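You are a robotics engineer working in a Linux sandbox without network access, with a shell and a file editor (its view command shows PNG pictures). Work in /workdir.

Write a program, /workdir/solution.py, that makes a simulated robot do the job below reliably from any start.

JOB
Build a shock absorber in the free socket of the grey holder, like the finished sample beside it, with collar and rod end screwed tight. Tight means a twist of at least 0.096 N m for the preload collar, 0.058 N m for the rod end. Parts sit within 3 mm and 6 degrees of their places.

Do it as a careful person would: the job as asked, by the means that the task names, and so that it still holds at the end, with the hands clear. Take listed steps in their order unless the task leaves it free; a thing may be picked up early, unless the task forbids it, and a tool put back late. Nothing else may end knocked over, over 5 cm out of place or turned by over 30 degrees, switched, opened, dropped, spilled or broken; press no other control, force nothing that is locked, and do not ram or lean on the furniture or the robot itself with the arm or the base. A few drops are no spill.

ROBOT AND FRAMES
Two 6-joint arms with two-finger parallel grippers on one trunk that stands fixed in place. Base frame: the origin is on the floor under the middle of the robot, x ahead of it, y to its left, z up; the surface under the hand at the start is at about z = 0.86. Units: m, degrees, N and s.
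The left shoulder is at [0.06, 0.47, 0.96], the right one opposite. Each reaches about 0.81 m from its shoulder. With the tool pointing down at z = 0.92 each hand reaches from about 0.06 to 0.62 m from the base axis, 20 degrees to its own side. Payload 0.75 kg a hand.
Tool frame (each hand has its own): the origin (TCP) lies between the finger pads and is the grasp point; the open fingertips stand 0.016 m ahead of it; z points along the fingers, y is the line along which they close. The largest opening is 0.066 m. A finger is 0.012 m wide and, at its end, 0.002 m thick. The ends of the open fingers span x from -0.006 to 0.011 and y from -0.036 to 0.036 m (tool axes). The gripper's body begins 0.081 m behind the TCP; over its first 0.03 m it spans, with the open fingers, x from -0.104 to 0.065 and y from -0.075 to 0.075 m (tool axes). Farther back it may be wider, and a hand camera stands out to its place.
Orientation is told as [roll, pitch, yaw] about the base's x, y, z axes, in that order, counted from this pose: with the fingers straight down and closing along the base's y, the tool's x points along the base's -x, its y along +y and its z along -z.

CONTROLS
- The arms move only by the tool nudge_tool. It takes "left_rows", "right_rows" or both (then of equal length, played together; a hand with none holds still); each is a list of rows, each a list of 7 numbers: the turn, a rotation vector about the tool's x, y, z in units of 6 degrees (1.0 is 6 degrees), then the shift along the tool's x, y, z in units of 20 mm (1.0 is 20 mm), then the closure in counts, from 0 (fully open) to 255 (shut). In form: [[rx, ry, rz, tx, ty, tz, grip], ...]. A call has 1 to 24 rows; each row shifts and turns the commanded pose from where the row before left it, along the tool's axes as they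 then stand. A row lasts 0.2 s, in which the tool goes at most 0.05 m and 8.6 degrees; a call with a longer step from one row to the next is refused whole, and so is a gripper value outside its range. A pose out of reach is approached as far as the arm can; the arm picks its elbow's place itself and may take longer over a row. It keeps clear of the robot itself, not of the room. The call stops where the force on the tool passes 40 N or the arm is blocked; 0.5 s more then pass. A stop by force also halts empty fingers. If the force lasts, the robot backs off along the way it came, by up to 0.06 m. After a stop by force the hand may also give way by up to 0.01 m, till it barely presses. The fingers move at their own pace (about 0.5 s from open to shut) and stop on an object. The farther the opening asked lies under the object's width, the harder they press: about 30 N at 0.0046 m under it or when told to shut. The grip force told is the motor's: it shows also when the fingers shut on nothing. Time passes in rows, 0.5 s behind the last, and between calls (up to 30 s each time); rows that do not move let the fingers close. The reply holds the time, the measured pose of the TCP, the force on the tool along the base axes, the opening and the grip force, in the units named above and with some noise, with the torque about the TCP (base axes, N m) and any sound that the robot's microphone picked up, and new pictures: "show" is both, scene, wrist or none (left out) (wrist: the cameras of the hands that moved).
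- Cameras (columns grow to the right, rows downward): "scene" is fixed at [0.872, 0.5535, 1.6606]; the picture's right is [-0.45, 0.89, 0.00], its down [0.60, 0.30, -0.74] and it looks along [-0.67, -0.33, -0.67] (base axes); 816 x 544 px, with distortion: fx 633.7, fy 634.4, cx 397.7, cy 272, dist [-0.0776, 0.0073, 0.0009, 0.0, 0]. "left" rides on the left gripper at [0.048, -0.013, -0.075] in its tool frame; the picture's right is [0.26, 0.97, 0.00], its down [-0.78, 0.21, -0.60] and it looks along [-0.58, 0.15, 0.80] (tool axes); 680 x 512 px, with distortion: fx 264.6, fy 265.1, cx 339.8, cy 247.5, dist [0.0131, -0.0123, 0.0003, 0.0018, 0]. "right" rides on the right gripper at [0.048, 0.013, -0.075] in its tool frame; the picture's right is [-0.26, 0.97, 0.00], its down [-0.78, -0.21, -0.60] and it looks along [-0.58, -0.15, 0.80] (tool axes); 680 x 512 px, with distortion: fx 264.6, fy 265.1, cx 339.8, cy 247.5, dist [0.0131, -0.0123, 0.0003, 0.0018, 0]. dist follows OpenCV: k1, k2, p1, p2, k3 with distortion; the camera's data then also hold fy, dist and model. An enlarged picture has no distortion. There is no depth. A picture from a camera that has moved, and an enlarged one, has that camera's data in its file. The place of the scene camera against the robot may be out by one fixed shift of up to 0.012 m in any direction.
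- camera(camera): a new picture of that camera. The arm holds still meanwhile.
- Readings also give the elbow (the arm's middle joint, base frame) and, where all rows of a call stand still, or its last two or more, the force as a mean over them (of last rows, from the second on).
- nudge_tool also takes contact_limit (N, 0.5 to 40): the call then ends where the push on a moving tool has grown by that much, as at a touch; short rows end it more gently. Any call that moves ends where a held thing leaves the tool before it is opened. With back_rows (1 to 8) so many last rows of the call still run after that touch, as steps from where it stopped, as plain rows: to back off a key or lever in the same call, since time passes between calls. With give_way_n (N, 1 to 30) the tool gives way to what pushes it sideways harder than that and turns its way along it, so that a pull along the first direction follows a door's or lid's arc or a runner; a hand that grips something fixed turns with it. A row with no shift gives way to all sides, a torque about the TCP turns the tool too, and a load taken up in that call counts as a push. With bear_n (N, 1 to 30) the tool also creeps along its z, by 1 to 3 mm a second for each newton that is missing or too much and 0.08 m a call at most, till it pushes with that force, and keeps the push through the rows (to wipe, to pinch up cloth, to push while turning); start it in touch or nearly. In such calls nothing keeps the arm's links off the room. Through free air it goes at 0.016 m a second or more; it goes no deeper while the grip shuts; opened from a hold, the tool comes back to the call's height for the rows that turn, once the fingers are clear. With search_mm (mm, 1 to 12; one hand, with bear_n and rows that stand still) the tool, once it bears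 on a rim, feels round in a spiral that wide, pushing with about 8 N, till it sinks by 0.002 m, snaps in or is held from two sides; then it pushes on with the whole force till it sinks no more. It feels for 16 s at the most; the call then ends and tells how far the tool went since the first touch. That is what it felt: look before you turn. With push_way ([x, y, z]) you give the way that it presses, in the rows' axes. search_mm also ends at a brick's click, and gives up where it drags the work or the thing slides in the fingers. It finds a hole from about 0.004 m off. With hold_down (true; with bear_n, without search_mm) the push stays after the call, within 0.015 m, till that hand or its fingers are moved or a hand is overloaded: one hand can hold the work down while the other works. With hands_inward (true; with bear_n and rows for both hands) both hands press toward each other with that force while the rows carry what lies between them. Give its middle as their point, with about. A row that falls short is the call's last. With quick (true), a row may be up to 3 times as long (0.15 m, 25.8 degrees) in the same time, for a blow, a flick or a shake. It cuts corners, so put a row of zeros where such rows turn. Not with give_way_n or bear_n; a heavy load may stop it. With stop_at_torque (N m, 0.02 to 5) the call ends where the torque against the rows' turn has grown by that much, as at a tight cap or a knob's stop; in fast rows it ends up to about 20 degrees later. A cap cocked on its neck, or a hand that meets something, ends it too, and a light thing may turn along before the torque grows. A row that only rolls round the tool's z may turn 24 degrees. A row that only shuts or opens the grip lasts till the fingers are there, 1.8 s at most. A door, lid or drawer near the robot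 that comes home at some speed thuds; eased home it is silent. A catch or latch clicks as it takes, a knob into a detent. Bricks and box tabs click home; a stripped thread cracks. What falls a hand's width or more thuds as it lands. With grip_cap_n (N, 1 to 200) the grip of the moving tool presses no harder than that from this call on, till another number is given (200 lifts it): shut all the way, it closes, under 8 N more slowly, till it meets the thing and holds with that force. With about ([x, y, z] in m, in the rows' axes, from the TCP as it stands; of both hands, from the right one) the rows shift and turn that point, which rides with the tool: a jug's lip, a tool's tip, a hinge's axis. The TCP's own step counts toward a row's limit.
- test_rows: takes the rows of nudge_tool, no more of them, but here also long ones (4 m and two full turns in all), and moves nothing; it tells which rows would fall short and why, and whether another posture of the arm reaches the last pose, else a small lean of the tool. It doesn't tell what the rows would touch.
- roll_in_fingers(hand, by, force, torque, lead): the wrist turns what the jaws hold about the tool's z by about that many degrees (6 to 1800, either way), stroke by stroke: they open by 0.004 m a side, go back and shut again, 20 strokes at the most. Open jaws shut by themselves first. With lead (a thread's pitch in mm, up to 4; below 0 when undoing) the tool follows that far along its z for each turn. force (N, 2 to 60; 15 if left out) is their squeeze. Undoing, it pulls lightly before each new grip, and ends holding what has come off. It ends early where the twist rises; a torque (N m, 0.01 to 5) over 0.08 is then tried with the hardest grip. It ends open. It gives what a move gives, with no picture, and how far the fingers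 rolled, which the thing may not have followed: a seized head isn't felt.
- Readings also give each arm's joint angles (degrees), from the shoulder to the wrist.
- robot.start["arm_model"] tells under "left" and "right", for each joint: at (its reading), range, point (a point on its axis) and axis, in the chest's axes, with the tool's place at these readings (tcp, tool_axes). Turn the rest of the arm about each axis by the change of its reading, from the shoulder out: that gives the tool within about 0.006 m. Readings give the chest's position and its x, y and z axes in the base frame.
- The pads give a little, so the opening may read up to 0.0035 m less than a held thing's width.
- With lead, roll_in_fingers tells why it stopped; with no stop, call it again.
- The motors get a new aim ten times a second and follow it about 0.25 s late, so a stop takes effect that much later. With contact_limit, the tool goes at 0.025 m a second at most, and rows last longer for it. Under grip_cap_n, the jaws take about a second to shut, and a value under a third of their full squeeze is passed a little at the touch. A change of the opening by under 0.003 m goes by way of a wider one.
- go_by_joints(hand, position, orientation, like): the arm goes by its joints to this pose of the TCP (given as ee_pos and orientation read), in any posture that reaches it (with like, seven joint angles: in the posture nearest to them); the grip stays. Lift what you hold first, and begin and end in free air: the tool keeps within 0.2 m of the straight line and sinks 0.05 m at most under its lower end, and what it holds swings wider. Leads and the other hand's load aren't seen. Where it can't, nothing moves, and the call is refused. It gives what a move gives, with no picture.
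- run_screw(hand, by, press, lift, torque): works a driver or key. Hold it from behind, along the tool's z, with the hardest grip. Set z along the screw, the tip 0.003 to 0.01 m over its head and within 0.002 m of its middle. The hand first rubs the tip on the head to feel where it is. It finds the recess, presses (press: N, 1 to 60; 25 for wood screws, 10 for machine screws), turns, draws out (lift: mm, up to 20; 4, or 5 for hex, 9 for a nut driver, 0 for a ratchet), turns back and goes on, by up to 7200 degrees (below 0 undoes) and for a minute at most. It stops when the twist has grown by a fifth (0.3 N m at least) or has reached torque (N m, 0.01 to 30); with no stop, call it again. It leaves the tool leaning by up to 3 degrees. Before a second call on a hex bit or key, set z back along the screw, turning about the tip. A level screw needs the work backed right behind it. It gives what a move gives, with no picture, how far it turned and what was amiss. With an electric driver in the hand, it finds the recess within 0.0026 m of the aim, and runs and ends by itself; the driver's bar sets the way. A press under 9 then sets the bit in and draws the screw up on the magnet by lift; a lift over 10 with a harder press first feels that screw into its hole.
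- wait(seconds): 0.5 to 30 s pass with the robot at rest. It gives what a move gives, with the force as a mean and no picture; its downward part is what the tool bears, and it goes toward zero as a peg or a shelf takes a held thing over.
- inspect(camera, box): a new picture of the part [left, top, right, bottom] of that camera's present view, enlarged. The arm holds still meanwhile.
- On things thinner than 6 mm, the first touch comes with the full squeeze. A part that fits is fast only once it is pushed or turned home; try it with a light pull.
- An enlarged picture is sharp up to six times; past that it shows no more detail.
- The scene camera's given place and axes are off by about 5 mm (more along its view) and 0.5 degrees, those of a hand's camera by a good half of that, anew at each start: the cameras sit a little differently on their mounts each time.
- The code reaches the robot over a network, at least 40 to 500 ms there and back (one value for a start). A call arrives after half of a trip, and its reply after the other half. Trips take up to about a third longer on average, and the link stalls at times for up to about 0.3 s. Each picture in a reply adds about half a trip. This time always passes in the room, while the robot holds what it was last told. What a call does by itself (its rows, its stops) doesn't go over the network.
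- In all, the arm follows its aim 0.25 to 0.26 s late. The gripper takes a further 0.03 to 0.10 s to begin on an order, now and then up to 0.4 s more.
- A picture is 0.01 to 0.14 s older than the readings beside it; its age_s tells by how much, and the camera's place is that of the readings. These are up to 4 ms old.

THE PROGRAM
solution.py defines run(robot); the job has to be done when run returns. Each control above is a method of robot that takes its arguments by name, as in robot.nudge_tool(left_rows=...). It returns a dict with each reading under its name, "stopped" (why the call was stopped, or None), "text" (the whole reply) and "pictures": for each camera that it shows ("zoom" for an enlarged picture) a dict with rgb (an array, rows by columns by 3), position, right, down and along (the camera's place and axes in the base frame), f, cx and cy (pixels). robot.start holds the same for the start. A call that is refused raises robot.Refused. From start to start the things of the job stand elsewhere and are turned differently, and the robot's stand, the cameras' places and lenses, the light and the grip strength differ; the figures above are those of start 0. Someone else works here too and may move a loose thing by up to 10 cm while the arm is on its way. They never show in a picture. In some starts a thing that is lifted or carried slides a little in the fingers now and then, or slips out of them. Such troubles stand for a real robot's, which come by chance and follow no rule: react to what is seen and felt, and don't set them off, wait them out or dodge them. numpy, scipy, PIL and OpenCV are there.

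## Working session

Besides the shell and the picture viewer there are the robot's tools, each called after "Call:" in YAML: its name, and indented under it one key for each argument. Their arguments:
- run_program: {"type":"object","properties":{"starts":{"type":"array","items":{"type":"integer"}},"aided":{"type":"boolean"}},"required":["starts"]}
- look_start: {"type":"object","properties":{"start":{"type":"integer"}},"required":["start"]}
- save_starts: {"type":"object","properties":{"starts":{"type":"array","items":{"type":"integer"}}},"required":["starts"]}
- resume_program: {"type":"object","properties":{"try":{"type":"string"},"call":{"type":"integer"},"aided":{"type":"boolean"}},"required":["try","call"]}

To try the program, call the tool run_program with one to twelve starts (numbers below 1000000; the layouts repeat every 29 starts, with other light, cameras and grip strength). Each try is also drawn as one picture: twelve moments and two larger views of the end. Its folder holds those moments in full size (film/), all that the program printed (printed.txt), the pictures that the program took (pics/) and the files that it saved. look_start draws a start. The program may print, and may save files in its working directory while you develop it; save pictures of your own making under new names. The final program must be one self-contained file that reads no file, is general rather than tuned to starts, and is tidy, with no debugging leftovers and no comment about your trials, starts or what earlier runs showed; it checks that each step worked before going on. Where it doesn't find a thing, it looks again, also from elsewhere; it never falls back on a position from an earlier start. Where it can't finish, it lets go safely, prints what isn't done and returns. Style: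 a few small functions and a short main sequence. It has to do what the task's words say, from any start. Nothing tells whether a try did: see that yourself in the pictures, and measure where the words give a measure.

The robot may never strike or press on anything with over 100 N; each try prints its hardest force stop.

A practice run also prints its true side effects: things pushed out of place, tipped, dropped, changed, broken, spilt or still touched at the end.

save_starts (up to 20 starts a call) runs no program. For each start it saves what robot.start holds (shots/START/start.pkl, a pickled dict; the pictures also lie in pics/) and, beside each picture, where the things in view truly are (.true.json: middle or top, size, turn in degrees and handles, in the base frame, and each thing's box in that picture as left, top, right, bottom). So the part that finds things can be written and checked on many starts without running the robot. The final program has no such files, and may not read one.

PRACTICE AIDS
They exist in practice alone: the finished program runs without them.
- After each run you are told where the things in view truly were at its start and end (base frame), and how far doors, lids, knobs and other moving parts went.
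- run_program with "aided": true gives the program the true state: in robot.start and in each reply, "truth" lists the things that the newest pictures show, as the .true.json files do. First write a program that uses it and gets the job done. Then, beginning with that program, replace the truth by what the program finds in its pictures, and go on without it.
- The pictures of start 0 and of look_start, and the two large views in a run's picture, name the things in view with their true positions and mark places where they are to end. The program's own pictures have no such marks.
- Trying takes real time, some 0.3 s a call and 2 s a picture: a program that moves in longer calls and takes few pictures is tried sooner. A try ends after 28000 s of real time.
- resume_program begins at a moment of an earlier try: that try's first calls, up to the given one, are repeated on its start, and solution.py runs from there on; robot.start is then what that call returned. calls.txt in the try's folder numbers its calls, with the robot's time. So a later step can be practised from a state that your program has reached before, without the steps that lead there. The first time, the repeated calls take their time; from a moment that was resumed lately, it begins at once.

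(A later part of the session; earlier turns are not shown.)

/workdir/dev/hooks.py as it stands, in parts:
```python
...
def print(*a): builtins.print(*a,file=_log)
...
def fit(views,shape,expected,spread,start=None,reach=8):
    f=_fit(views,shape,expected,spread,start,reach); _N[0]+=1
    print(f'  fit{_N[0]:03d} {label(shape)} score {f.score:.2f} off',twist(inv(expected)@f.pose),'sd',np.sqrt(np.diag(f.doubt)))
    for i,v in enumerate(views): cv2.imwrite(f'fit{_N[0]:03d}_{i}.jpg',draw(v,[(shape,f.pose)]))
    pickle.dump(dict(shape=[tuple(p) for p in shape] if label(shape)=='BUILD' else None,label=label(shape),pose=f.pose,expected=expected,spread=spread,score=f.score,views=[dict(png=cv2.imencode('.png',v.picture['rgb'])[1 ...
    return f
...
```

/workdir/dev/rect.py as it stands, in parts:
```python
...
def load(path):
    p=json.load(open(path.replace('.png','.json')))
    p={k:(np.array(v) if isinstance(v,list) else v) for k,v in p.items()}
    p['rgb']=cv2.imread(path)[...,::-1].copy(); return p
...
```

Call:
resume_program:
  try: "021_start41"
  call: 61
  aided: true

```text
start 41: the program ran to its end; ended at 136 s after 32 calls; force stops 0; side effects: shock collar is still touched; picture: runs/022_start41/film.png
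truly, at the start (base frame, m): shock body middle [0.375, 0.158, 0.925], turned -90.0 degrees; bump stop middle [0.331, -0.129, 0.866], turned 18.0 degrees; shock spring middle [0.291, 0.166, 0.892], turned 146.0 degrees; spring cup middle [0.342, 0.277, 0.867], turned -74.0 degrees; preload collar middle [0.447, -0.088, 0.865], turned -52.0 degrees; rod end middle [0.312, -0.022, 0.873], turned 105.0 degrees; finished shock absorber middle [0.425, -0.002, 0.936], turned -90.0 degrees; oil bottle cap middle [0.518, -0.018, 0.954], turned -65.0 degrees; oil bottle cap middle [0.535, -0.082, 0.954], turned -112.0 degrees; shock oil bottle middle [0.518, -0.018, 0.909], turned -65.0 degrees; shock stand middle [0.53, 0.21, 0.877], turned -90.0 degrees; shock oil bottle middle [0.535, -0.082, 0.909], turned -112.0 degrees; pinion gear middle [0.497, 0.039, 0.865], turned -40.0 degrees; pinion gear middle [0.513, 0.078, 0.865], turned -90.0 degrees; shock absorber middle [0.518, 0.313, 0.867], turned 0.0 degrees; felt dauber middle [0.502, -0.203, 0.895], turned -90.0 degrees
truly, at the end (base frame, m): shock body middle [0.425, 0.07, 0.927], turned -90.0 degrees; bump stop middle [0.331, -0.129, 0.866], turned 18.0 degrees; shock spring middle [0.291, 0.166, 0.892], turned 146.0 degrees; spring cup middle [0.342, 0.277, 0.867], turned -74.0 degrees; preload collar middle [0.403, -0.115, 0.976], turned -50.0 degrees; rod end middle [0.312, -0.022, 0.873], turned 105.0 degrees; finished shock absorber middle [0.425, -0.002, 0.936], turned -90.0 degrees; oil bottle cap middle [0.535, -0.082, 0.954], turned -112.0 degrees; oil bottle cap middle [0.518, -0.018, 0.954], turned -65.0 degrees; shock oil bottle middle [0.535, -0.082, 0.909], turned -112.0 degrees; felt dauber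 middle [0.502, -0.203, 0.895], turned -90.0 degrees; shock oil bottle middle [0.518, -0.018, 0.909], turned -65.0 degrees; block of solder cups middle [0.568, -0.142, 0.872], turned -76.0 degrees; pinion gear middle [0.497, 0.039, 0.865], turned -40.0 degrees; pinion gear middle [0.536, 0.028, 0.865], turned 10.0 degrees; measuring cup middle [0.608, -0.048, 0.885], turned -90.0 degrees
truly, parts that move: right rear wheel turns from 0 (shut) to 360 (open) degrees: -0 at the start, -0 to -0 on the way, -0 at the end; motor spindle turns from 0 (shut) to 360 (open) degrees: 0.1 at the start, 0.1 to 0.1 on the way, 0.1 at the end; run-in motor switch slides from 0 (shut) to 8 (open) mm: 0 at the start, 0 to 0 on the way, 0 at the end; speed dial turns from 0 (shut) to 180 (open) degrees: 0 at the start, 0 to 0 on the way, 0 at the end; spur gear turns from 0 (shut) to 360 (open) degrees: -0 at the start, -0 to -0 on the way, -0 at the end; left rear wheel turns from 0 (shut) to 360 (open) degrees: -0 at the start, -0 to -0 on the way, -0 at the end
```

```bash
cd /workdir; grep "^Q\|^TEST\|fit" runs/022_start41/log.txt | cut -c1-420 | head -30
```

```text
TEST  every row is in reach
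Q 15 [45.3, 13.7, 0.0, 115.4, -3.0, 0.9, 3.1] [] ["right joints allow a turn about the tool's z of"]
  fit021 COLLAR score 0.59 off [ 0.02 -2.52  0.32  0.04 -0.   -0.87] sd [0.2  0.03 0.11 0.18 0.16 2.57]
Q 4 [44.7, 19.7, 0.0, 113.4, -11.0, -3.6, 10.8] [] ["right joints allow a turn about the tool's z of"]
  fit022 COLLAR score 0.68 off [-0.78  2.15 -0.21 -0.11  0.02  1.04] sd [0.15 0.03 0.05 0.12 0.1  1.81]
Q 2 [44.6, 20.2, 0.0, 113.3, -8.3, -4.8, 8.2] [] ["right joints allow a turn about the tool's z of"]
Q 2 [44.5, 20.9, 0.0, 113.3, -8.3, -6.0, 7.1] [] ["right joints allow a turn about the tool's z of"]
Q 2 [44.5, 21.1, 0.0, 113.3, -12.7, -6.6, 8.8] [] ["right joints allow a turn about the tool's z of"]
Q 2 [44.5, 21.2, 0.0, 113.3, -12.0, -7.6, 6.8] [] ["right joints allow a turn about the tool's z of"]
Q 2 [44.5, 21.7, 0.0, 113.5, -11.7, -8.1, 5.6] [] ["right joints allow a turn about the tool's z of"]
TEST  every row is in reach
Q 7 [44.5, 21.7, 0.0, 113.5, -10.4, -7.8, 3.9] [] ['left_mean force', 'right_mean force', "right joints allow a turn about the tool's z of"]
TEST  right hand would fall short: row 6 (row 6: the arm can't take that pose from this posture; short by 0.003 m and 1.0 degrees; another posture of the arm reaches the last pose)
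Q 6 [44.5, 17.8, 0.0, 112.3, -42.9, -3.1, 36.7] [] ["right joints allow a turn about the tool's z of"]
  fit023 COLLAR score 0.71 off [ 0.21 -0.48 -0.12 -0.27 -0.08  3.84] sd [0.16 0.03 0.04 0.11 0.09 3.13]
TEST  right hand would fall short: row 6, 7, 8, 9, 10, 11, 12, 13, 14, 15, 16 (row 6: joint 4 at its end (1 is at the shoulder); short by 0.022 m and 4.0 degrees; another posture of the arm reaches the last pose)
Q 17 [44.7, -5.7, 0.0, 129.9, -72.0, 0.2, 66.1] [] ['right hand out of reach, approached as far as the arm can', "right joints allow a turn about the tool's z of"]
  fit024 HOLDER score 0.35 off [ 3.01 -1.04 -0.21 -0.07 -0.33 -0.25] sd [0.19 0.46 0.28 0.13 0.18 0.09]
TEST  every row is in reach
Q 24 [36.4, 0.4, 0.0, 119.1, -114.6, -17.9, 101.1] [] ["right joints allow a turn about the tool's z of"]
Q 4 [45.8, 0.0, 0.0, 118.3, -157.8, -9.6, 153.2] [] ["right joints allow a turn about the tool's z of"]
TEST  every row is in reach
Q 24 [14.2, 10.8, 0.0, 109.8, -113.9, -51.1, 73.5] [] ["right joints allow a turn about the tool's z of"]
TEST  every row is in reach
Q 24 [30.6, 2.5, 0.0, 119.4, -110.5, -24.6, 89.0] [] ["right joints allow a turn about the tool's z of"]
TEST  every row is in reach
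Q 19 [46.2, 0.8, 0.0, 120.4, -176.0, -7.4, 170.7] [] ["right joints allow a turn about the tool's z of"]
  fit025 COLLAR score 0.75 off [-0.19  0.1  -0.19 -0.06 -0.02  0.29] sd [0.15 0.03 0.04 0.11 0.09 2.89]
  fit026 BUILD score 0.56 off [ 1.11  0.93  1.46 -0.08  0.28  0.57] sd [0.44 0.88 0.36 0.58 0.49 0.73]
Q 2 [46.1, 0.5, 0.0, 120.4, -166.9, -7.2, 161.8] [] ["right joints allow a turn about the tool's z of"]
```

```bash
cd /workdir; python3 - <<'E'
import cv2,numpy as np,pickle
for k in range(0,12): 
    s=pickle.load(open(f'shots/{k}/start.pkl','rb')); print(k,s['left_ee_pos'],s['right_ee_pos'],end=' | ')
ims=[cv2.imread(f'shots/{k}/pics/000_{h}.png')[::-1,::-1] for k,h in ((1,'right'),(7,'right'),(12,'right'),(22,'left'))]
cv2.imwrite('/tmp/m.png',np.vstack([np.hstack(ims[:2]),np.hstack(ims[2:])]))
E
python3 - <<'E'
import re,glob,numpy as np
for f in sorted(glob.glob('/workdir/runs/02[01]_*/log.txt')):
    part=None;lab=None
    for l in open(f):
        if l.startswith('---'): part=l.split()[2]; held=False
        if 'gripped' in l: held=True; n=0
        if l.startswith('seated'): held=False
        m=re.match(r'\s+fit(\d+) (\S+) score (\S+) off \[(.*?)\]',l)
        if m and part and held and m.group(2) not in('HOLDER','BUILD'):
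            x=np.array(m.group(4).split(),float); n+=1
            if n>1 and (abs(x[:3]).max()>2.2 or abs(x[3:5]).max()>3): print(f[14:25],part,n,m.group(1),m.group(3),x)
E
```

```text
0 [0.3589, 0.6769, 1.0689] [0.3096, -0.1698, 1.0791] | 1 [0.2867, 0.032, 1.0778] [0.3017, -0.1843, 1.0801] | 2 [0.2748, 0.0886, 1.0794] [0.3269, -0.7169, 1.0713] | 3 [0.2874, 0.0233, 1.0776] [0.3409, -0.2416, 1.0797] | 4 [0.2702, 0.1043, 1.1152] [0.3198, -0.7243, 1.0719] | 5 [0.2955, 0.1942, 1.1136] [0.2769, -0.0801, 1.0781] | 6 [0.3035, 0.1812, 1.0788] [0.2699, -0.1008, 1.079] | 7 [0.2773, 0.0818, 1.1055] [0.2673, -0.1091, 1.0788] | 8 [0.3836, 0.3095, 1.0797] [0.2748, -0.0881, 1.0789] | 9 [0.2628, 0.1205, 1.1177] [0.2702, -0.1015, 1.0787] | 10 [0.2864, 0.038, 1.0778] [0.2825, -0.2132, 1.1373] | 11 [0.2771, 0.0819, 1.0788] [0.2905, -0.2016, 1.1369] | 021_start39 collar 3 026 0.55 [ 0.63 -0.18 -2.47  1.15  0.24 -0.28]
021_start46 body 6 023 0.65 [-2.28 -0.64 -2.5  -0.62  0.83 -1.09]
021_start46 collar 7 035 0.49 [-0.02  0.46  0.82  3.63  1.81  0.54]
021_start46 collar 8 036 0.61 [ 0.16 -0.    0.5   3.78  1.28  1.27]
021_start46 collar 15 045 0.75 [0.07 0.73 0.38 6.74 3.08 0.6 ]
021_start53 body 2 016 0.41 [ 18.44  -7.98   4.1   -8.72 -13.49  -7.98]
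021_start53 stop 2 030 0.90 [-6.2   1.65  1.31 -0.09 -0.11  0.75]
021_start53 spring 2 040 0.72 [ 0.84 -3.58  1.49  0.73  0.74  8.46]
021_start57 body 2 017 0.57 [-1.69  3.2  -2.32  2.96  2.01 -0.27]
021_start57 spring 3 091 0.40 [-2.01  2.24 -1.74  7.06  1.31  0.1 ]
```

View /tmp/m.png

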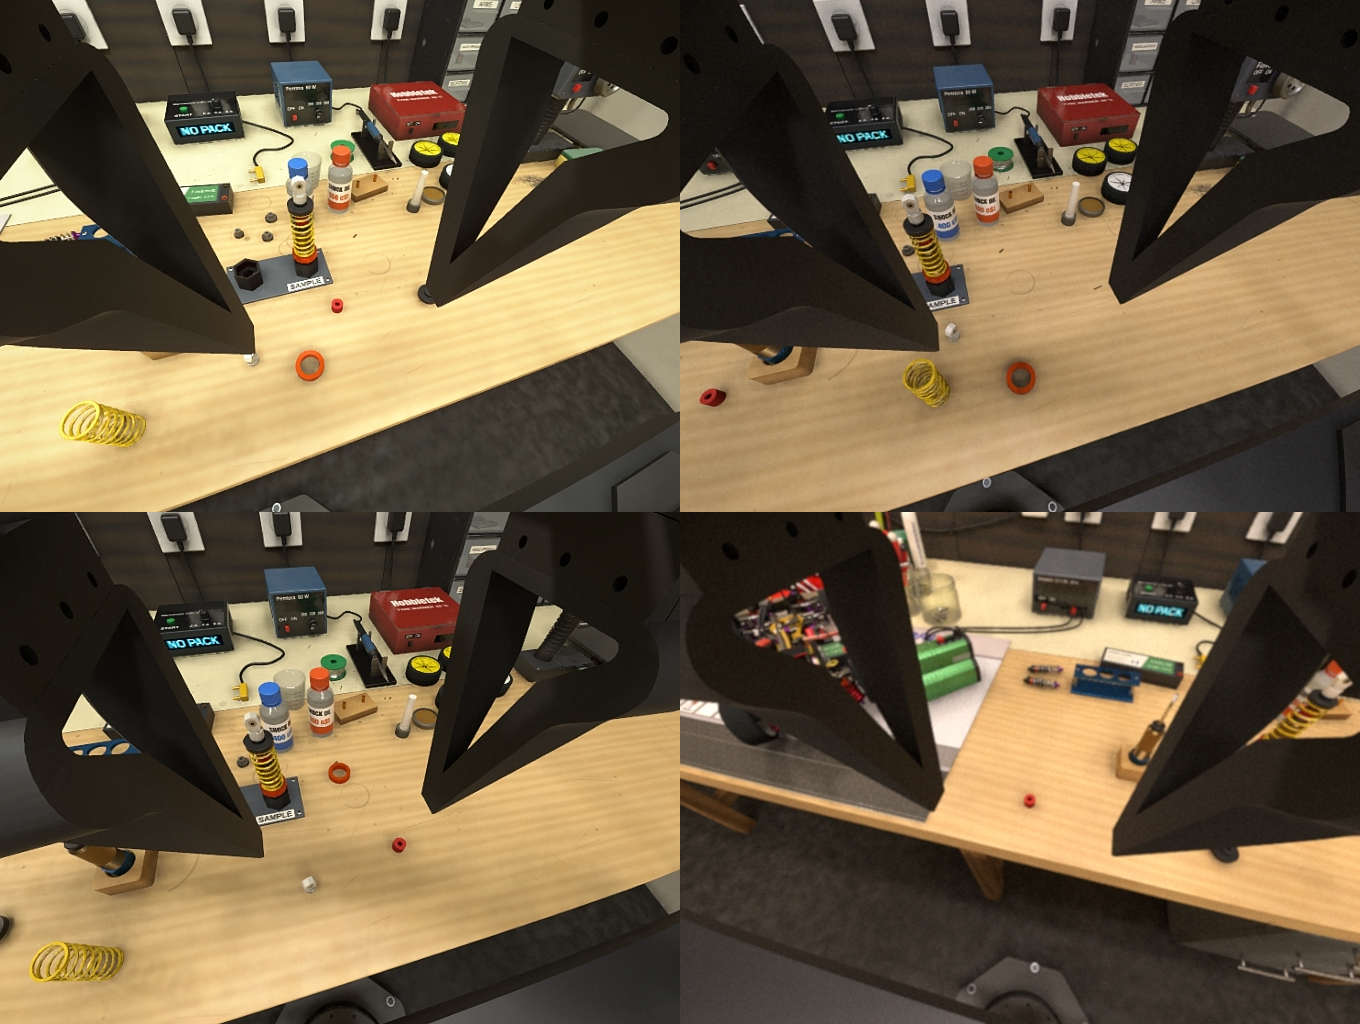

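```bash
cd /workdir && ls && ls src dev && wc -l src/*.py dev/*.py && cat src/a_geo.py src/b_see.py src/c_things.py
```

```text
dev
pics
runs
shots
solution.py
src
start0
view
dev:
G.pkl
T.pkl
T2.pkl
ba.py
base.py
bundle.py
cal.pkl
e1.py
e2.py
e3.py
e4.py
e5.py
e6.py
e7.py
e8.py
fitlib.py
geo.py
hooks.py
lg.sh
lib.py
mk.py
mock.py
mont.py
plot.py
rect.py
survey.py
t1.py
t10.py
t2.py
t3.py
t4.py
t5.py
t6.py
t7.py
t8.py
t9.py
u1.py
u2.py
u3.py
v1.py
v2.py
v3.py

src:
a_geo.py
b_see.py
c_things.py
d_arm.py
e_plan.py
f_job.py
  132 src/a_geo.py
   95 src/b_see.py
   57 src/c_things.py
  196 src/d_arm.py
   71 src/e_plan.py
  240 src/f_job.py
   28 dev/ba.py
   39 dev/base.py
   48 dev/bundle.py
   56 dev/e1.py
   15 dev/e2.py
   20 dev/e3.py
   24 dev/e4.py
   16 dev/e5.py
    6 dev/e6.py
   31 dev/e7.py
   18 dev/e8.py
  113 dev/fitlib.py
   19 dev/geo.py
   61 dev/hooks.py
   26 dev/lib.py
    4 dev/mk.py
   37 dev/mock.py
   13 dev/mont.py
   13 dev/plot.py
   28 dev/rect.py
   14 dev/survey.py
    9 dev/t1.py
   55 dev/t10.py
    9 dev/t2.py
   17 dev/t3.py
    7 dev/t4.py
   10 dev/t5.py
   29 dev/t6.py
   14 dev/t7.py
   26 dev/t8.py
   25 dev/t9.py
   15 dev/u1.py
   13 dev/u2.py
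   11 dev/u3.py
    6 dev/v1.py
   11 dev/v2.py
   19 dev/v3.py
 1696 total
"""Builds a shock absorber in the free socket of the holder.

Lengths are in mm and angles in degrees. The work frame has its origin on the bench under the free
socket, z up, and the sample on its -y side.
"""
from collections import namedtuple

import cv2
import numpy as np
from numpy.linalg import inv, norm
from scipy.optimize import least_squares
from scipy.spatial import ConvexHull
from scipy.spatial.transform import Rotation


class Trouble(Exception):
    """A step did not work."""


# ---------------------------------------------------------------- poses and shapes

def pose(shift=(0, 0, 0), turn=(0, 0, 0)):
    T = np.eye(4)
    T[:3, :3], T[:3, 3] = cv2.Rodrigues(np.radians(np.asarray(turn, float)))[0], shift
    return T


def twist(T):
    return np.r_[T[:3, 3], Rotation.from_matrix(T[:3, :3]).as_rotvec(degrees=True)]


def screw(x):
    return pose(x[:3], x[3:])


def up(height, yaw=0):
    return pose((0, 0, height), (0, 0, yaw))


def apply(T, points):
    return np.asarray(points) @ T[:3, :3].T + T[:3, 3]


def unit(v):
    return v / (norm(v, axis=-1, keepdims=True) + 1e-12)


# A shape is a list of convex pieces. Each row of `edges` is a point on an edge, the edge's direction
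# and the normals of the two faces that meet there; `planes` bound the volume that hides other edges.
Piece = namedtuple("Piece", "edges planes")


def stroke(a, b, left=(0, 0, 0), right=(0, 0, 0), spacing=1.5):
    a, b = np.asarray(a, float), np.asarray(b, float)
    count = int(np.clip(round(norm(b - a) / spacing), 1, 24))
    return [[a + (b - a) * (i + 0.5) / count, unit(b - a), left, right] for i in range(count)]


def solid(corners, show="bst"):
    """The convex hull of the corners, showing the edges at its bottom, sides and top as asked."""
    hull, edges = ConvexHull(corners), []
    low, high = corners[:, 2].min(), corners[:, 2].max()
    for i, j in np.ndindex(hull.neighbors.shape):
        left, right = hull.equations[[i, hull.neighbors[i, j]], :3]
        a, b = corners[np.delete(hull.simplices[i], j)]
        kind = "b" if a[2] == b[2] == low else "t" if a[2] == b[2] == high else "s"
        if i < hull.neighbors[i, j] and left @ right < 0.9999 and kind in show:
            edges += stroke(a, b, left, right)
    return [Piece(np.reshape(edges, (-1, 4, 3)), np.unique(hull.equations.round(5), axis=0))]


def ring(radius, z, sides=40):
    t = np.linspace(0, 2 * np.pi, sides, endpoint=False)
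    return np.c_[radius * np.cos(t), radius * np.sin(t), np.full(sides, z)]


def lathe(profile, show="bst", sides=40):
    return solid(np.concatenate([ring(radius, z, sides) for radius, z in profile]), show)


def drum(radius, low, high, show="bst", bevel=0, sides=40):
    profile = [(radius - bevel, low), (radius, low + bevel), (radius, high - bevel), (radius - bevel, high)]
    return lathe(sorted(set(profile)), show, sides)


def block(x, y, low, high, show="bst"):
    return solid(np.array([(i, j, k) for i in (-x, x) for j in (-y, y) for k in (low, high)], float), show)


def line(points, closed=False):
    ends = np.roll(points, -1, 0) if closed else points[1:]
    return [Piece(np.array([e for a, b in zip(points, ends) for e in stroke(a, b)]), np.zeros((0, 4)))]


def circle(radius, z, sides=20):
    return line(ring(radius, z, sides), True)


def wire(path, radius, sides=18):
    edges = []
    for a, b in zip(path, path[1:]):
        along = unit(b - a)
        across = unit(np.cross(along, [0, 0, 1]))
        out = ring(1, 0, 2 * sides) @ [across, np.cross(along, across), along]
        edges += [[(a + b) / 2 + radius * out[k - 1], along, out[k - 2], out[k]] for k in range(0, 2 * sides, 2)]
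    return [Piece(np.array(edges), np.zeros((0, 4)))]


def moved(shape, T):
    back = inv(T)
    return [Piece(p.edges @ T[:3, :3].T + np.outer([1, 0, 0, 0], T[:3, 3]), p.planes @ back) for p in shape]


def hidden(points, eye, shape):
    """Which of the points a piece of the shape hides from the eye."""
    result = np.zeros(len(points), bool)
    for planes in (p.planes for p in shape if len(p.planes)):
        near, far = points @ planes[:, :3].T + planes[:, 3] + 0.15, planes @ np.r_[eye, 1] + 0.15
        cross = near / (near - far + 1e-12)
        enter = np.where(near > far, cross, 0).max(1, initial=0)
        leave = np.where(near <= far, cross, 1).min(1, initial=1)
        result |= enter < leave
    return result


def outline(shape, eye, screens=()):
    """Points and directions of the shape's creases and silhouettes that the eye sees."""
    points, along, left, right = np.concatenate([p.edges for p in shape]).transpose(1, 0, 2)
    a, b = ((eye - points) * left).sum(1) >= 0, ((eye - points) * right).sum(1) >= 0
    keep = (a != b) | (a & ((left * right).sum(1) < 0.93))
    keep[keep] = ~hidden(points[keep], eye, [*shape, *screens])
    return points[keep], along[keep]


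# ---------------------------------------------------------------- pictures

def camera_pose(picture):
    axes = Rotation.from_matrix(np.column_stack([picture[k] for k in ("right", "down", "along")]))
    return pose(1000 * np.asarray(picture["position"]), axes.as_rotvec(degrees=True))


class View:
    """An enlarged picture, its camera's pose in the work frame, and what blocks its sight."""

    def __init__(self, picture, camera, screens=()):
        self.rgb = cv2.GaussianBlur(picture["rgb"].astype(np.float32), (0, 0), 0.8)
        self.f, self.centre = picture["f"], np.array([picture["cx"], picture["cy"]])
        self.camera, self.screens = camera, list(screens)

    def pixels(self, points):
        seen = apply(inv(self.camera), points)
        return self.centre + self.f * seen[..., :2] / np.maximum(seen[..., 2:], 1)

    def covers(self, uv, margin=4):
        return ((uv > margin) & (uv < np.array(self.rgb.shape[1::-1]) - 1 - margin)).all(-1)

    def edges(self, shape, T):
        """The shape's edges at pose T: pixels, normals, and how a twist of T moves them along these."""
        eye = inv(T) @ self.camera
        points, along = outline(shape, eye[:3, 3], moved(self.screens, inv(T)))
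        uv = self.pixels(apply(T, points))
        normal = unit(self.pixels(apply(T, points + 0.01 * along)) - uv)[:, ::-1] * [1, -1]
        depth = apply(inv(eye), points)[:, 2:]
        pull = np.c_[self.f * normal, ((self.centre - uv) * normal).sum(1)] / depth @ eye[:3, :3].T
        keep = self.covers(uv)
        return uv[keep], normal[keep], np.c_[pull, np.radians(np.cross(points, pull))][keep]

    def offsets(self, uv, normal, reach):
        """How far along each normal the picture's nearest clear edge lies, and how clear it is."""
        steps = np.arange(-int(2 * reach) - 3, int(2 * reach) + 4) / 2
        probe = uv[:, None] + normal[:, None] * steps[:, None]
        sideways = normal[:, None, ::-1] * [1, -1]
        profile = np.mean([cv2.remap(self.rgb, (probe + k * sideways).astype(np.float32), None, cv2.INTER_CUBIC,
                                     borderMode=cv2.BORDER_REPLICATE) for k in (-3, -1.5, 0, 1.5, 3)], 0)
        slope, steps = norm(profile[:, 2:] - profile[:, :-2], axis=2), steps[2:-2]
        a, b, c = slope[:, :-2], slope[:, 1:-1], slope[:, 2:]
        merit = np.where((b >= a) & (b > c) & (b > 2.5), np.sqrt(b) * np.exp(-(steps / reach) ** 2), 0)
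        best = np.arange(len(uv)), merit.argmax(1)
        a, b, c = a[best], b[best], c[best]
        return steps[best[1]] + (a - c) / 4 / np.minimum(a - 2 * b + c, -1e-6), (merit[best] > 0) * np.minimum(b / 12, 1)

    def edge_maps(self, shrink):
        """For twelve directions, how much each pixel of the shrunk picture looks like an edge across it."""
        small = cv2.resize(16 * np.sqrt(self.rgb), None, fx=1 / shrink, fy=1 / shrink, interpolation=cv2.INTER_AREA)
        gx, gy = (cv2.Sobel(cv2.GaussianBlur(small, (0, 0), 0.7), -1, *d) / 8 for d in ((1, 0), (0, 1)))
        slopes = np.array([norm(gx * np.cos(a) + gy * np.sin(a), axis=2) for a in np.arange(12) * np.pi / 12])
        clear = np.maximum(slopes - 1.5 * np.roll(slopes, 6, 0), 0).astype(np.float32)
        return np.array([cv2.GaussianBlur(m / (m + 4), (0, 0), 1) for m in clear])


Fit = namedtuple("Fit", "pose score doubt")


def scan(view, shape, guesses, radius, shrink=2):
    """The best of the guessed poses, each shifted across the line of sight by up to radius."""
    depth = apply(inv(view.camera), guesses[0][:3, 3])[2]
    reach, best = int(np.clip(radius * view.f / depth / shrink, 1, 150)), (-1, guesses[0])
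    maps = np.pad(view.edge_maps(shrink), ((0, 0), (reach, reach), (reach, reach)))
    for T in guesses:
        uv, normal, pull = view.edges(shape, T)
        if len(uv) < 12:
            continue
        ways = np.round(np.arctan2(normal[:, 1], normal[:, 0]) * 12 / np.pi).astype(int) % 12
        votes = sum(maps[k, v:v + 2 * reach + 1, u:u + 2 * reach + 1]
                    for k, (u, v) in zip(ways, (uv / shrink).astype(int))) / (len(uv) + 10)
        if votes.max() > best[0]:
            shift = shrink * (np.array(np.unravel_index(votes.argmax(), votes.shape))[::-1] - reach)
            best = votes.max(), T @ pose(np.linalg.lstsq(pull[:, :3], normal @ shift, rcond=None)[0])
    return best[1]


def fit(views, shape, expected, spread, start=None, reach=8):
    """Lays the shape's edges onto those in the views; spread tells how far from `expected` it may be."""
    T, stiffness = expected if start is None else start, np.diag(1 / np.asarray(spread, float))
    for reach in np.geomspace(reach, 1.5, 7):
        found = [(view, *view.edges(shape, T)) for view in views]
        found = [(pull, *view.offsets(uv, normal, reach)) for view, uv, normal, pull in found if len(uv)]
        if sum(len(f[0]) for f in found) < 12:
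            return Fit(expected, 0, np.diag(spread) ** 2)
        pull, offset, clear = map(np.concatenate, zip(*found))
        step, drift = np.zeros(6), twist(inv(expected) @ T)
        for softness in (1, 0.5, 0.25, 0.25):
            weight = clear / np.hypot(1, (pull @ step - offset) / (softness * reach)) / np.sqrt(reach)
            system = np.r_[pull * weight[:, None], stiffness]
            step = np.linalg.lstsq(system, np.r_[offset * weight, -stiffness @ drift], rcond=None)[0]
        T = T @ screw(step)
    return Fit(T, np.mean(np.minimum(2 * clear, 1) * (abs(pull @ step - offset) < 0.8)), inv(system.T @ system))


# ---------------------------------------------------------------- the things of the job

def fingers(opening):
    """Both fingers in the tool frame: their volume, and the edges that show well."""
    shape = []
    for side in (1, -1):
        def at(x, y, back):
            return np.array([x, side * (opening / 2 - 0.1 + y), 15.8 - back])
        front, rear, notch = at(-1.3, 0, 0), at(9.5, 0, 0), at(2.8, 1.45, 18.1)
        shape += line([at(-11.1, 2.4, 30), front, rear, at(14.8, 2.4, 30)])
        shape += line([at(0, 2.4, 30), notch, at(5.5, 2.4, 30)])
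        corners = [at(x, y, back) for back, xs, ys in ((0, (-1.3, 9.5), (0.2, 1.5)), (60, (-21, 20), (5, 26)))
                   for x in xs for y in ys]
        shape += solid(np.array(corners), "")
        shape += solid(np.array([at(x, y, back) for x, back in ((18, 50), (35, 62), (35, 80), (0, 80))
                                 for y in (4, 28)]), "")
    return shape


def eye():
    profile = ((4.85, 8.7), (6.76, 18.74), (5.06, 23.9), (0, 26))
    shape = solid(np.unique([(x, side * y, z) for x in (-3.54, 3.54) for side in (1, -1) for y, z in profile], axis=0), "st")
    return shape + [p for x in (-3.88, 3.88) for r in (1.57, 3.52) for p in moved(circle(r, 0, 16), pose((x, 0, 18.95), (0, 90, 0)))]


def spring():
    coil = np.tile(ring(11.85, 0, 12), (8, 1))[:85] + np.outer(np.linspace(3, 62, 85), [0, 0, 1])
    ends = [drum(12.7, z, z + 2)[0]._replace(planes=np.zeros((0, 4))) for z in (0, 63)]
    return wire(coil, 1.04) + ends + circle(10.45, 2, 40) + circle(10.45, 65, 40)


SAMPLE_AT, BLOCK_AT = pose((0, -72, 0)), pose((-50, 88, -2))
BODY = (drum(12.4, 18, 34.2, sides=6) + drum(9.9, 34.2, 48.7, "st") + drum(9.57, 48.7, 78, "st")
        + lathe([(9.57, 78), (7.48, 80.5)], "t") + drum(7.48, 80.5, 85, "st") + drum(2, 85, 118, "s") + drum(2, 118, 126.2, "t"))
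COLLAR = drum(15, 0, 9) + circle(10.2, 9, 40)
STOP = drum(7, 0, 12, bevel=0.3) + circle(3.4, 12)
SPRING = spring()
CUP = drum(9, 0, 4, "") + drum(13.5, 4, 10, bevel=0.3) + drum(7, 9.7, 14, "st", 0.3) + circle(2.4, 14)
ROD_END = drum(6.5, 0, 9, bevel=0.3) + eye()
SOCKET = drum(17, 4.6, 30, sides=6)
HOLDER = (moved(block(30.36, 64.73, -1.1, 4.6, "bt"), pose((0, -36, 0))) + SOCKET + circle(14.4, 30, 6)
          + [p for x in (-25.26, 25.26) for y in (-95.25, 23.25) for p in moved(circle(2.3, 4.6, 12), pose((x, y, 0)))]
          + moved(SOCKET + drum(15, 34.8, 43.9) + drum(9.57, 43.9, 78, "s") + drum(9, 43.9, 109, "")
                  + moved(CUP, up(104.7)) + moved(ROD_END, up(119.2)), SAMPLE_AT))

# Heights count from a part's own origin: `hold` is where the fingertips go, `foot` its lowest point.
# `meet`, `rest` and `seat` are the origin's heights over the bench where it first meets the build, where
# it comes to rest by its weight, and where it ends. `torque` (N m) is what it is screwed to.
Part = namedtuple("Part", "name shape width foot height hold squeeze meet rest seat torque")
PARTS = [Part("shock body", BODY, 19, 7, 126, 55, 15, 12, 0, 0, 0),
         Part("preload collar", COLLAR, 30, 0, 9, 3, 10, 80.5, 38.2, 34.2, 0.15),
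         Part("bump stop", STOP, 14, 0, 12, 4, 10, 126.2, 86, 86, 0),
         Part("shock spring", SPRING, 25, 0, 65, 45, 10, 80.5, 43.2, 43.2, 0),
         Part("spring cup", CUP, 27, 0, 14, 4, 10, 126.2, 104.2, 104.2, 0),
         Part("rod end", ROD_END, 13, 0, 26, 3.5, 12, 126.2, 123.4, 119.2, 0.1)]
```

```bash
cd /workdir && cat src/d_arm.py src/e_plan.py
```

```text
# ---------------------------------------------------------------- arms

JOINTS = [0, 1, 3, 4, 5, 6]
SAG = np.array([0, 2.05, 1.5, 5, 3, 0])  # how far a joint gives under the hand, per metre of lever
STICK = np.array([0.12, 0.65, 0.1, 0, 0, 0])  # how far friction lets a joint trail its command
FINGERS_DOWN = pose(turn=(0, 180, 0))
CORNER = np.array([9.5, 0, 15.8])  # the lower corner of a leaning hand's fingertips, tool frame
OPEN = 66


def hand_pose(point, heading, lean):
    """The tool with its fingertips' lower corner at the point, leaning forward along the heading."""
    return pose(point, (0, 0, heading)) @ pose(turn=(0, -lean, 0)) @ FINGERS_DOWN @ pose(-CORNER)


def between(A, B, shift=25, turn=6):
    """Evenly spaced poses from A, which is left out, to B."""
    x = twist(inv(A) @ B)
    count = max(1, int(np.ceil(max(norm(x[:3]) / shift, norm(x[3:]) / turn))))
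    return [A @ screw(x * (i + 1) / count) for i in range(count)]


def zoom_box(picture, camera, points, margin):
    """The part of a camera's picture that holds these points with a margin (mm) round them."""
    seen = apply(inv(camera), points)
    depth = np.maximum(seen[:, 2:], 20)
    uv = [picture["cx"], picture["cy"]] + picture["f"] * seen[:, :2] / depth
    size, pad = np.array(picture["rgb"].shape[1::-1]), margin * picture["f"] / depth
    low, high = np.clip((uv - pad).min(0), 0, size), np.clip((uv + pad).max(0), 0, size)
    extent = size * np.clip(((high - low) / size).max(), 1 / 6, 1)
    corner = np.clip((low + high - extent) / 2, 0, size - extent)
    return [int(v) for v in (*corner, *(corner + extent))]


class Arm:
    """One arm: turns poses in the work frame into rows, and readings into poses in the work frame."""

    def __init__(self, robot, hand, stand):
        start, model = robot.start, robot.start["arm_model"][hand]
        self.robot, self.hand, self.side = robot, hand, 1 if hand == "left" else -1
        chest = 1000 * np.array(start["chest position"])
        self.axes, self.pivots = unit(np.array(model["axis"])[JOINTS]), 1000 * np.array(model["point"])[JOINTS] + chest
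        self.zero, self.range = np.array(model["at"])[JOINTS], np.array(model["range"])[JOINTS].T
        self.tool_zero = pose(1000 * np.array(model["tcp"]) + chest,
                              Rotation.from_matrix(np.transpose(model["tool_axes"])).as_rotvec(degrees=True))
        self.stand, self.offsets, self.mount, self.sightings = stand, np.zeros(6), np.eye(4), []
        self.bias, self.way, self.grip, self.lens = np.zeros(6), np.zeros(6), OPEN, start["pictures"][hand]
        self.read(start)
        self.told_camera = inv(self.reading) @ camera_pose(self.lens)
        self.command = self.forward(self.q + self.sag(self.q))[0]

    def forward(self, q):
        """The tool's pose in the base frame, and its twist per degree of each joint."""
        T, axes, pivots = np.eye(4), [], []
        for axis, pivot, angle in zip(self.axes, self.pivots, q - self.zero):
            axes.append(T[:3, :3] @ axis)
            pivots.append(apply(T, pivot))
            step = pose(turn=axis * angle)
            step[:3, 3] = pivot - apply(step, pivot)
            T = T @ step
        T = T @ self.tool_zero
        return T, np.c_[np.radians(np.cross(axes, T[:3, 3] - np.array(pivots))), axes].T

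    def backward(self, T, q):
        for _ in range(25):
            now, jacobian = self.forward(q)
            error = np.r_[T[:3, 3] - now[:3, 3], twist(T @ inv(now))[3:]]
            step = np.linalg.solve(jacobian.T @ jacobian + 1e-4 * np.eye(6), jacobian.T @ error)
            q = q + step * min(1, 20 / (abs(step).max() + 1e-9))
            if abs(step).max() < 1e-3:
                break
        return q

    def sag(self, q):
        T, jacobian = self.forward(q)
        weight = T[:3, :3] @ [-20, 0, -110]
        return SAG * (np.degrees(jacobian[2]) + np.cross(jacobian[3:].T, weight)[:, 2]) / 1000

    def tool(self, q=None):
        return self.stand @ self.forward((self.q if q is None else q) + self.offsets)[0]

    def joints(self, T, near):
        return self.backward(inv(self.stand) @ T, near + self.offsets) - self.offsets

    def read(self, reply):
        turn = Rotation.from_euler("xyz", reply[self.hand + "_orientation"], degrees=True).as_rotvec(degrees=True)
        self.reading = pose(1000 * np.array(reply[self.hand + "_ee_pos"]), turn) @ FINGERS_DOWN
        self.q = self.backward(self.reading, np.array(reply[self.hand + "_joint angles"])[JOINTS])
        self.opening, self.reply = 1000 * reply[self.hand + "_opening"], reply

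    def send(self, commands, grips, **options):
        """Plays commanded base-frame poses as rows; tells why that stopped early, or None."""
        for i in range(0, len(commands), 24):
            chain = [self.command, *commands[i:i + 24]]
            steps = [twist(inv(A) @ B) for A, B in zip(chain, chain[1:])]
            rows = [[*(x[3:] / 6), *(x[:3] / 20), float(np.clip(255 * (1 - grip / 65.9), 0, 255))]
                    for x, grip in zip(steps, grips[i:])]
            self.read(self.robot.nudge_tool(**{self.hand + "_rows": np.array(rows).tolist()}, **options))
            self.command, self.grip = chain[-1], grips[i + len(rows) - 1]
            if self.reply["stopped"]:
                self.command = self.reading
                return self.reply["stopped"]

    def follow(self, path, grip=None, free=True, **options):
        """Moves the tool through work-frame poses, leading each joint by its sag and its friction."""
        q, commands = self.q, [self.command]
        for T in path:
            q, last = self.joints(T, q), q
            self.way = np.where(abs(q - last) > 0.08, np.sign(q - last), self.way)
            lead = self.sag(q) + self.bias + STICK * self.way
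            commands += between(commands[-1], self.forward(q + lead)[0], 48, 8.4)
        stopped = self.send(commands[1:], [self.grip if grip is None else grip] * (len(commands) - 1), **options)
        if free and not stopped:
            self.bias = np.clip(self.bias + 0.4 * np.clip(q - self.q, -1.5, 1.5), -2.5, 2.5)
        return stopped

    def move(self, T, shift=25, turn=6, **options):
        return self.follow(between(self.tool(), T, shift, turn), **options)

    def edge(self, shift):
        """Shifts the tool by a few mm from its command; the level part goes by the joints that stick least."""
        q = self.backward(self.command, self.q)
        jacobian, ease = self.forward(q)[1], np.array([0, 0, 0.15, 1, 1, 0])
        level = self.stand[:3, :3] @ jacobian[:3] * ease * [[1], [1], [0.3]]
        step = ease * np.linalg.lstsq(np.r_[level, 0.2 * np.eye(6)], np.r_[shift[:2], np.zeros(7)], rcond=None)[0]
        step += np.linalg.solve(jacobian, np.r_[self.stand[2, :3] * shift[2], 0, 0, 0])
        if step[1] * self.way[1] < 0:
            step[1], self.way[1] = step[1] - 1.6 * STICK[1] * self.way[1], -self.way[1]
        goal = self.forward(q + step)[0]
        self.send([goal @ up(0, 1), goal], [self.grip] * 2)  # the roll makes the arm heed a small step

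    def settle(self, point, goal, within, height=np.inf, tries=8):
        """Brings a point of the tool frame near a goal, sideways and in height; each step lands a little off."""
        for _ in range(tries):
            error = goal - apply(self.tool(), point)
            print("     settle", -error)
            if norm(error[:2]) < within and abs(error[2]) < height:
                break
            self.edge(0.7 * error * [1, 1, abs(error[2]) > height])

    def sink(self, point, goal, stride):
        """Lowers a point of the tool frame to a goal, keeping it over the goal; tells whether it got there."""
        lag = 0
        while lag < 16 and (lag < 3 or self.reply[self.hand + "_ft_force"][2] < 6):
            error = goal - apply(self.tool(), point)
            print("     sink", -error, "lag %.1f" % lag, self.reply[self.hand + "_ft_force"])
            if error[2] > -0.8:
                return True
            step = max(error[2], -stride)
            self.edge(np.r_[np.clip(0.6 * error[:2], -1, 1), step])
            lag = max(lag - step - (goal - apply(self.tool(), point) - error)[2], 0)
        return False

    def set_grip(self, opening, force=200, rows=1):
        self.send([self.command] * rows, [opening] * rows, grip_cap_n=force)

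    def swing(self, T):
        """A free move by the joints to a base-frame pose, which also makes the command known again."""
        angles = Rotation.from_matrix((T @ FINGERS_DOWN)[:3, :3]).as_euler("xyz", degrees=True)
        self.read(self.robot.go_by_joints(hand=self.hand, position=(T[:3, 3] / 1000).tolist(), orientation=angles.tolist()))
        self.command, self.bias = T, np.zeros(6)

    def look(self, points, margin):
        """A view from the hand's camera, enlarged round these work-frame points."""
        tool = self.tool()
        box = zoom_box(self.lens, tool @ self.mount @ self.told_camera, np.reshape(points, (-1, 3)), margin)
        picture = self.robot.inspect(camera=self.hand, box=box)["pictures"]["zoom"]
        return View(picture, tool @ self.mount @ inv(self.reading) @ camera_pose(picture), moved(fingers(self.opening), tool))

    def find_mount(self):
        """Measures from the open fingers how the camera sits on the hand; tells whether that worked."""
        tool, shape = self.tool(), fingers(self.opening)
        view = self.look(apply(tool, [(0, y, z) for y in (-35, 35) for z in (16, -12)]), 12)
        view.screens = []
        start = scan(view, shape, [tool @ pose((x, 0, z)) for x in (-4, 0, 4) for z in (-5, 0, 5)], 10)
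        found = fit([view], shape, tool, [4, 4, 4, 0.2, 0.2, 0.2], start)
        if found.score > 0.5:
            self.mount = inv(found.pose) @ tool @ self.mount
        return found.score > 0.5

    def learn(self, found):
        """Takes in where the holder was seen, and refits the joints' offsets and the arm's stand."""
        weight = np.linalg.cholesky(inv(found.doubt + np.diag([0.5, 0.5, 0.5, 0.2, 0.2, 0.2]) ** 2)).T
        self.sightings.append((self.q, inv(inv(found.pose) @ self.tool()), weight))
        usual = [1.5, 0.5, 0.5, 2.5, 1.5, 2.5, 20, 20, 5, 0.4, 0.4, 10]
        upright = pose(self.stand[:3, 3] @ -self.stand[:3, :3])

        def errors(x):
            stand = inv(upright @ screw(x[6:]))
            seen = [w @ twist(stand @ self.forward(q + x[:6])[0] @ back) for q, back, w in self.sightings[-12:]]
            return np.r_[np.ravel(seen), x / usual]

        x = least_squares(errors, np.r_[self.offsets, np.zeros(6)], loss="soft_l1", max_nfev=15).x
        self.offsets, self.stand = x[:6], inv(upright @ screw(x[6:]))


# ---------------------------------------------------------------- keeping clear

def hand_points(opening):
    """Points all over the hand in the tool frame: fingers, rail, both camera housings and wrist."""
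    points = [(x, side * (opening / 2 + y), 15.8 - back)
              for back in range(0, 91, 10) for side in (1, -1) for y in (0, min(2 + 0.4 * back, 30))
              for x in (-2 - 0.33 * back, 3, 35 if 55 < back < 85 else 10 + 0.2 * back)]
    points += [(x, y, z) for x in (-35, 0, 35) for y in range(-75, 76, 15) for z in (-81, -96, -111)]
    points += [(x, y, z) for x in (-104, -80, -55, 50, 65) for y in range(-30, 31, 15) for z in (-70, -90, -111)]
    return np.r_[points, *(ring(45, z, 12) for z in (-130, -160, -190))]


def gap(points, posts):
    """The least distance of these points from upright posts, each given as x, y, radius and height."""
    x, y, radius, height = np.transpose(posts)[:, :, None]
    aside, above = np.hypot(points[:, 0] - x, points[:, 1] - y) - radius, points[:, 2] - height
    return np.where((aside > 0) & (above > 0), np.hypot(aside, above), np.maximum(aside, above)).min()


def room(arm, T, points, posts):
    """The margin (mm) that a tool pose leaves to the posts, to the bench and to the end of the arm's reach."""
    wrist = apply(inv(arm.stand) @ T, [0, 0, -200]) - arm.pivots[1]
    placed = apply(T, points)
    return min(gap(placed, posts), placed[points[:, 2] < -50, 2].min(), 602 - norm(wrist), norm(wrist[:2]) - 130)


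def outward(arm, point):
    """The heading from the arm's shoulder to a point."""
    x, y, _ = point - apply(arm.stand, arm.pivots[1])
    return np.degrees(np.arctan2(y, x))


def ahead(heading):
    return apply(up(0, heading), [1, 0, 0])


def glide(A, B):
    """Tool poses from A to B on which the wrist goes straight, and so stays within reach."""
    wrist = up(-200)
    count = max(len(between(A, B, 30, 7)), len(between(A @ wrist, B @ wrist, 30, 7)))
    step = twist(inv(A @ wrist) @ B @ wrist) / count
    return [A @ wrist @ screw(step * (i + 1)) @ inv(wrist) for i in range(count)]


def travel(arm, goal, posts, load=(), grip=None):
    """Takes the tool to the goal on the lowest arch that keeps clear of the posts."""
    start, points = arm.tool(), np.r_[hand_points(max(arm.grip, arm.opening, grip or 0)), np.reshape(load, (-1, 3))]
    paths = [glide(start, goal)]
    for height in range(60, 261, 20):
        for back in (0, 0.6, 1.2):
            A, B = (pose(max(height - T[2, 3], 0) * (np.eye(3)[2] - back * unit(T[:3, 2] * [1, 1, 0]))) @ T
                    for T in (start, goal))
            paths.append(glide(start, A) + glide(A, B) + glide(B, goal))
    ends = [room(arm, T, points, posts) for T in (start, goal)]

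    def lack(path):
        worst = 0
        for T in (T for A, B in zip([start, *path], path) for T in between(A, B, 15, 7)):
            wanted = min(18, *(end + 0.25 * norm((T - E)[:3, 3]) for end, E in zip(ends, (start, goal))))
            worst = max(worst, wanted - room(arm, T, points, posts))
        return worst

    best = np.inf, None
    for path in paths:
        best = min(best, (lack(path), path), key=lambda entry: entry[0])
        if best[0] < 1:
            break
    if arm.follow(best[1], grip):
        raise Trouble(f"the {arm.hand} arm was stopped on its way")
```

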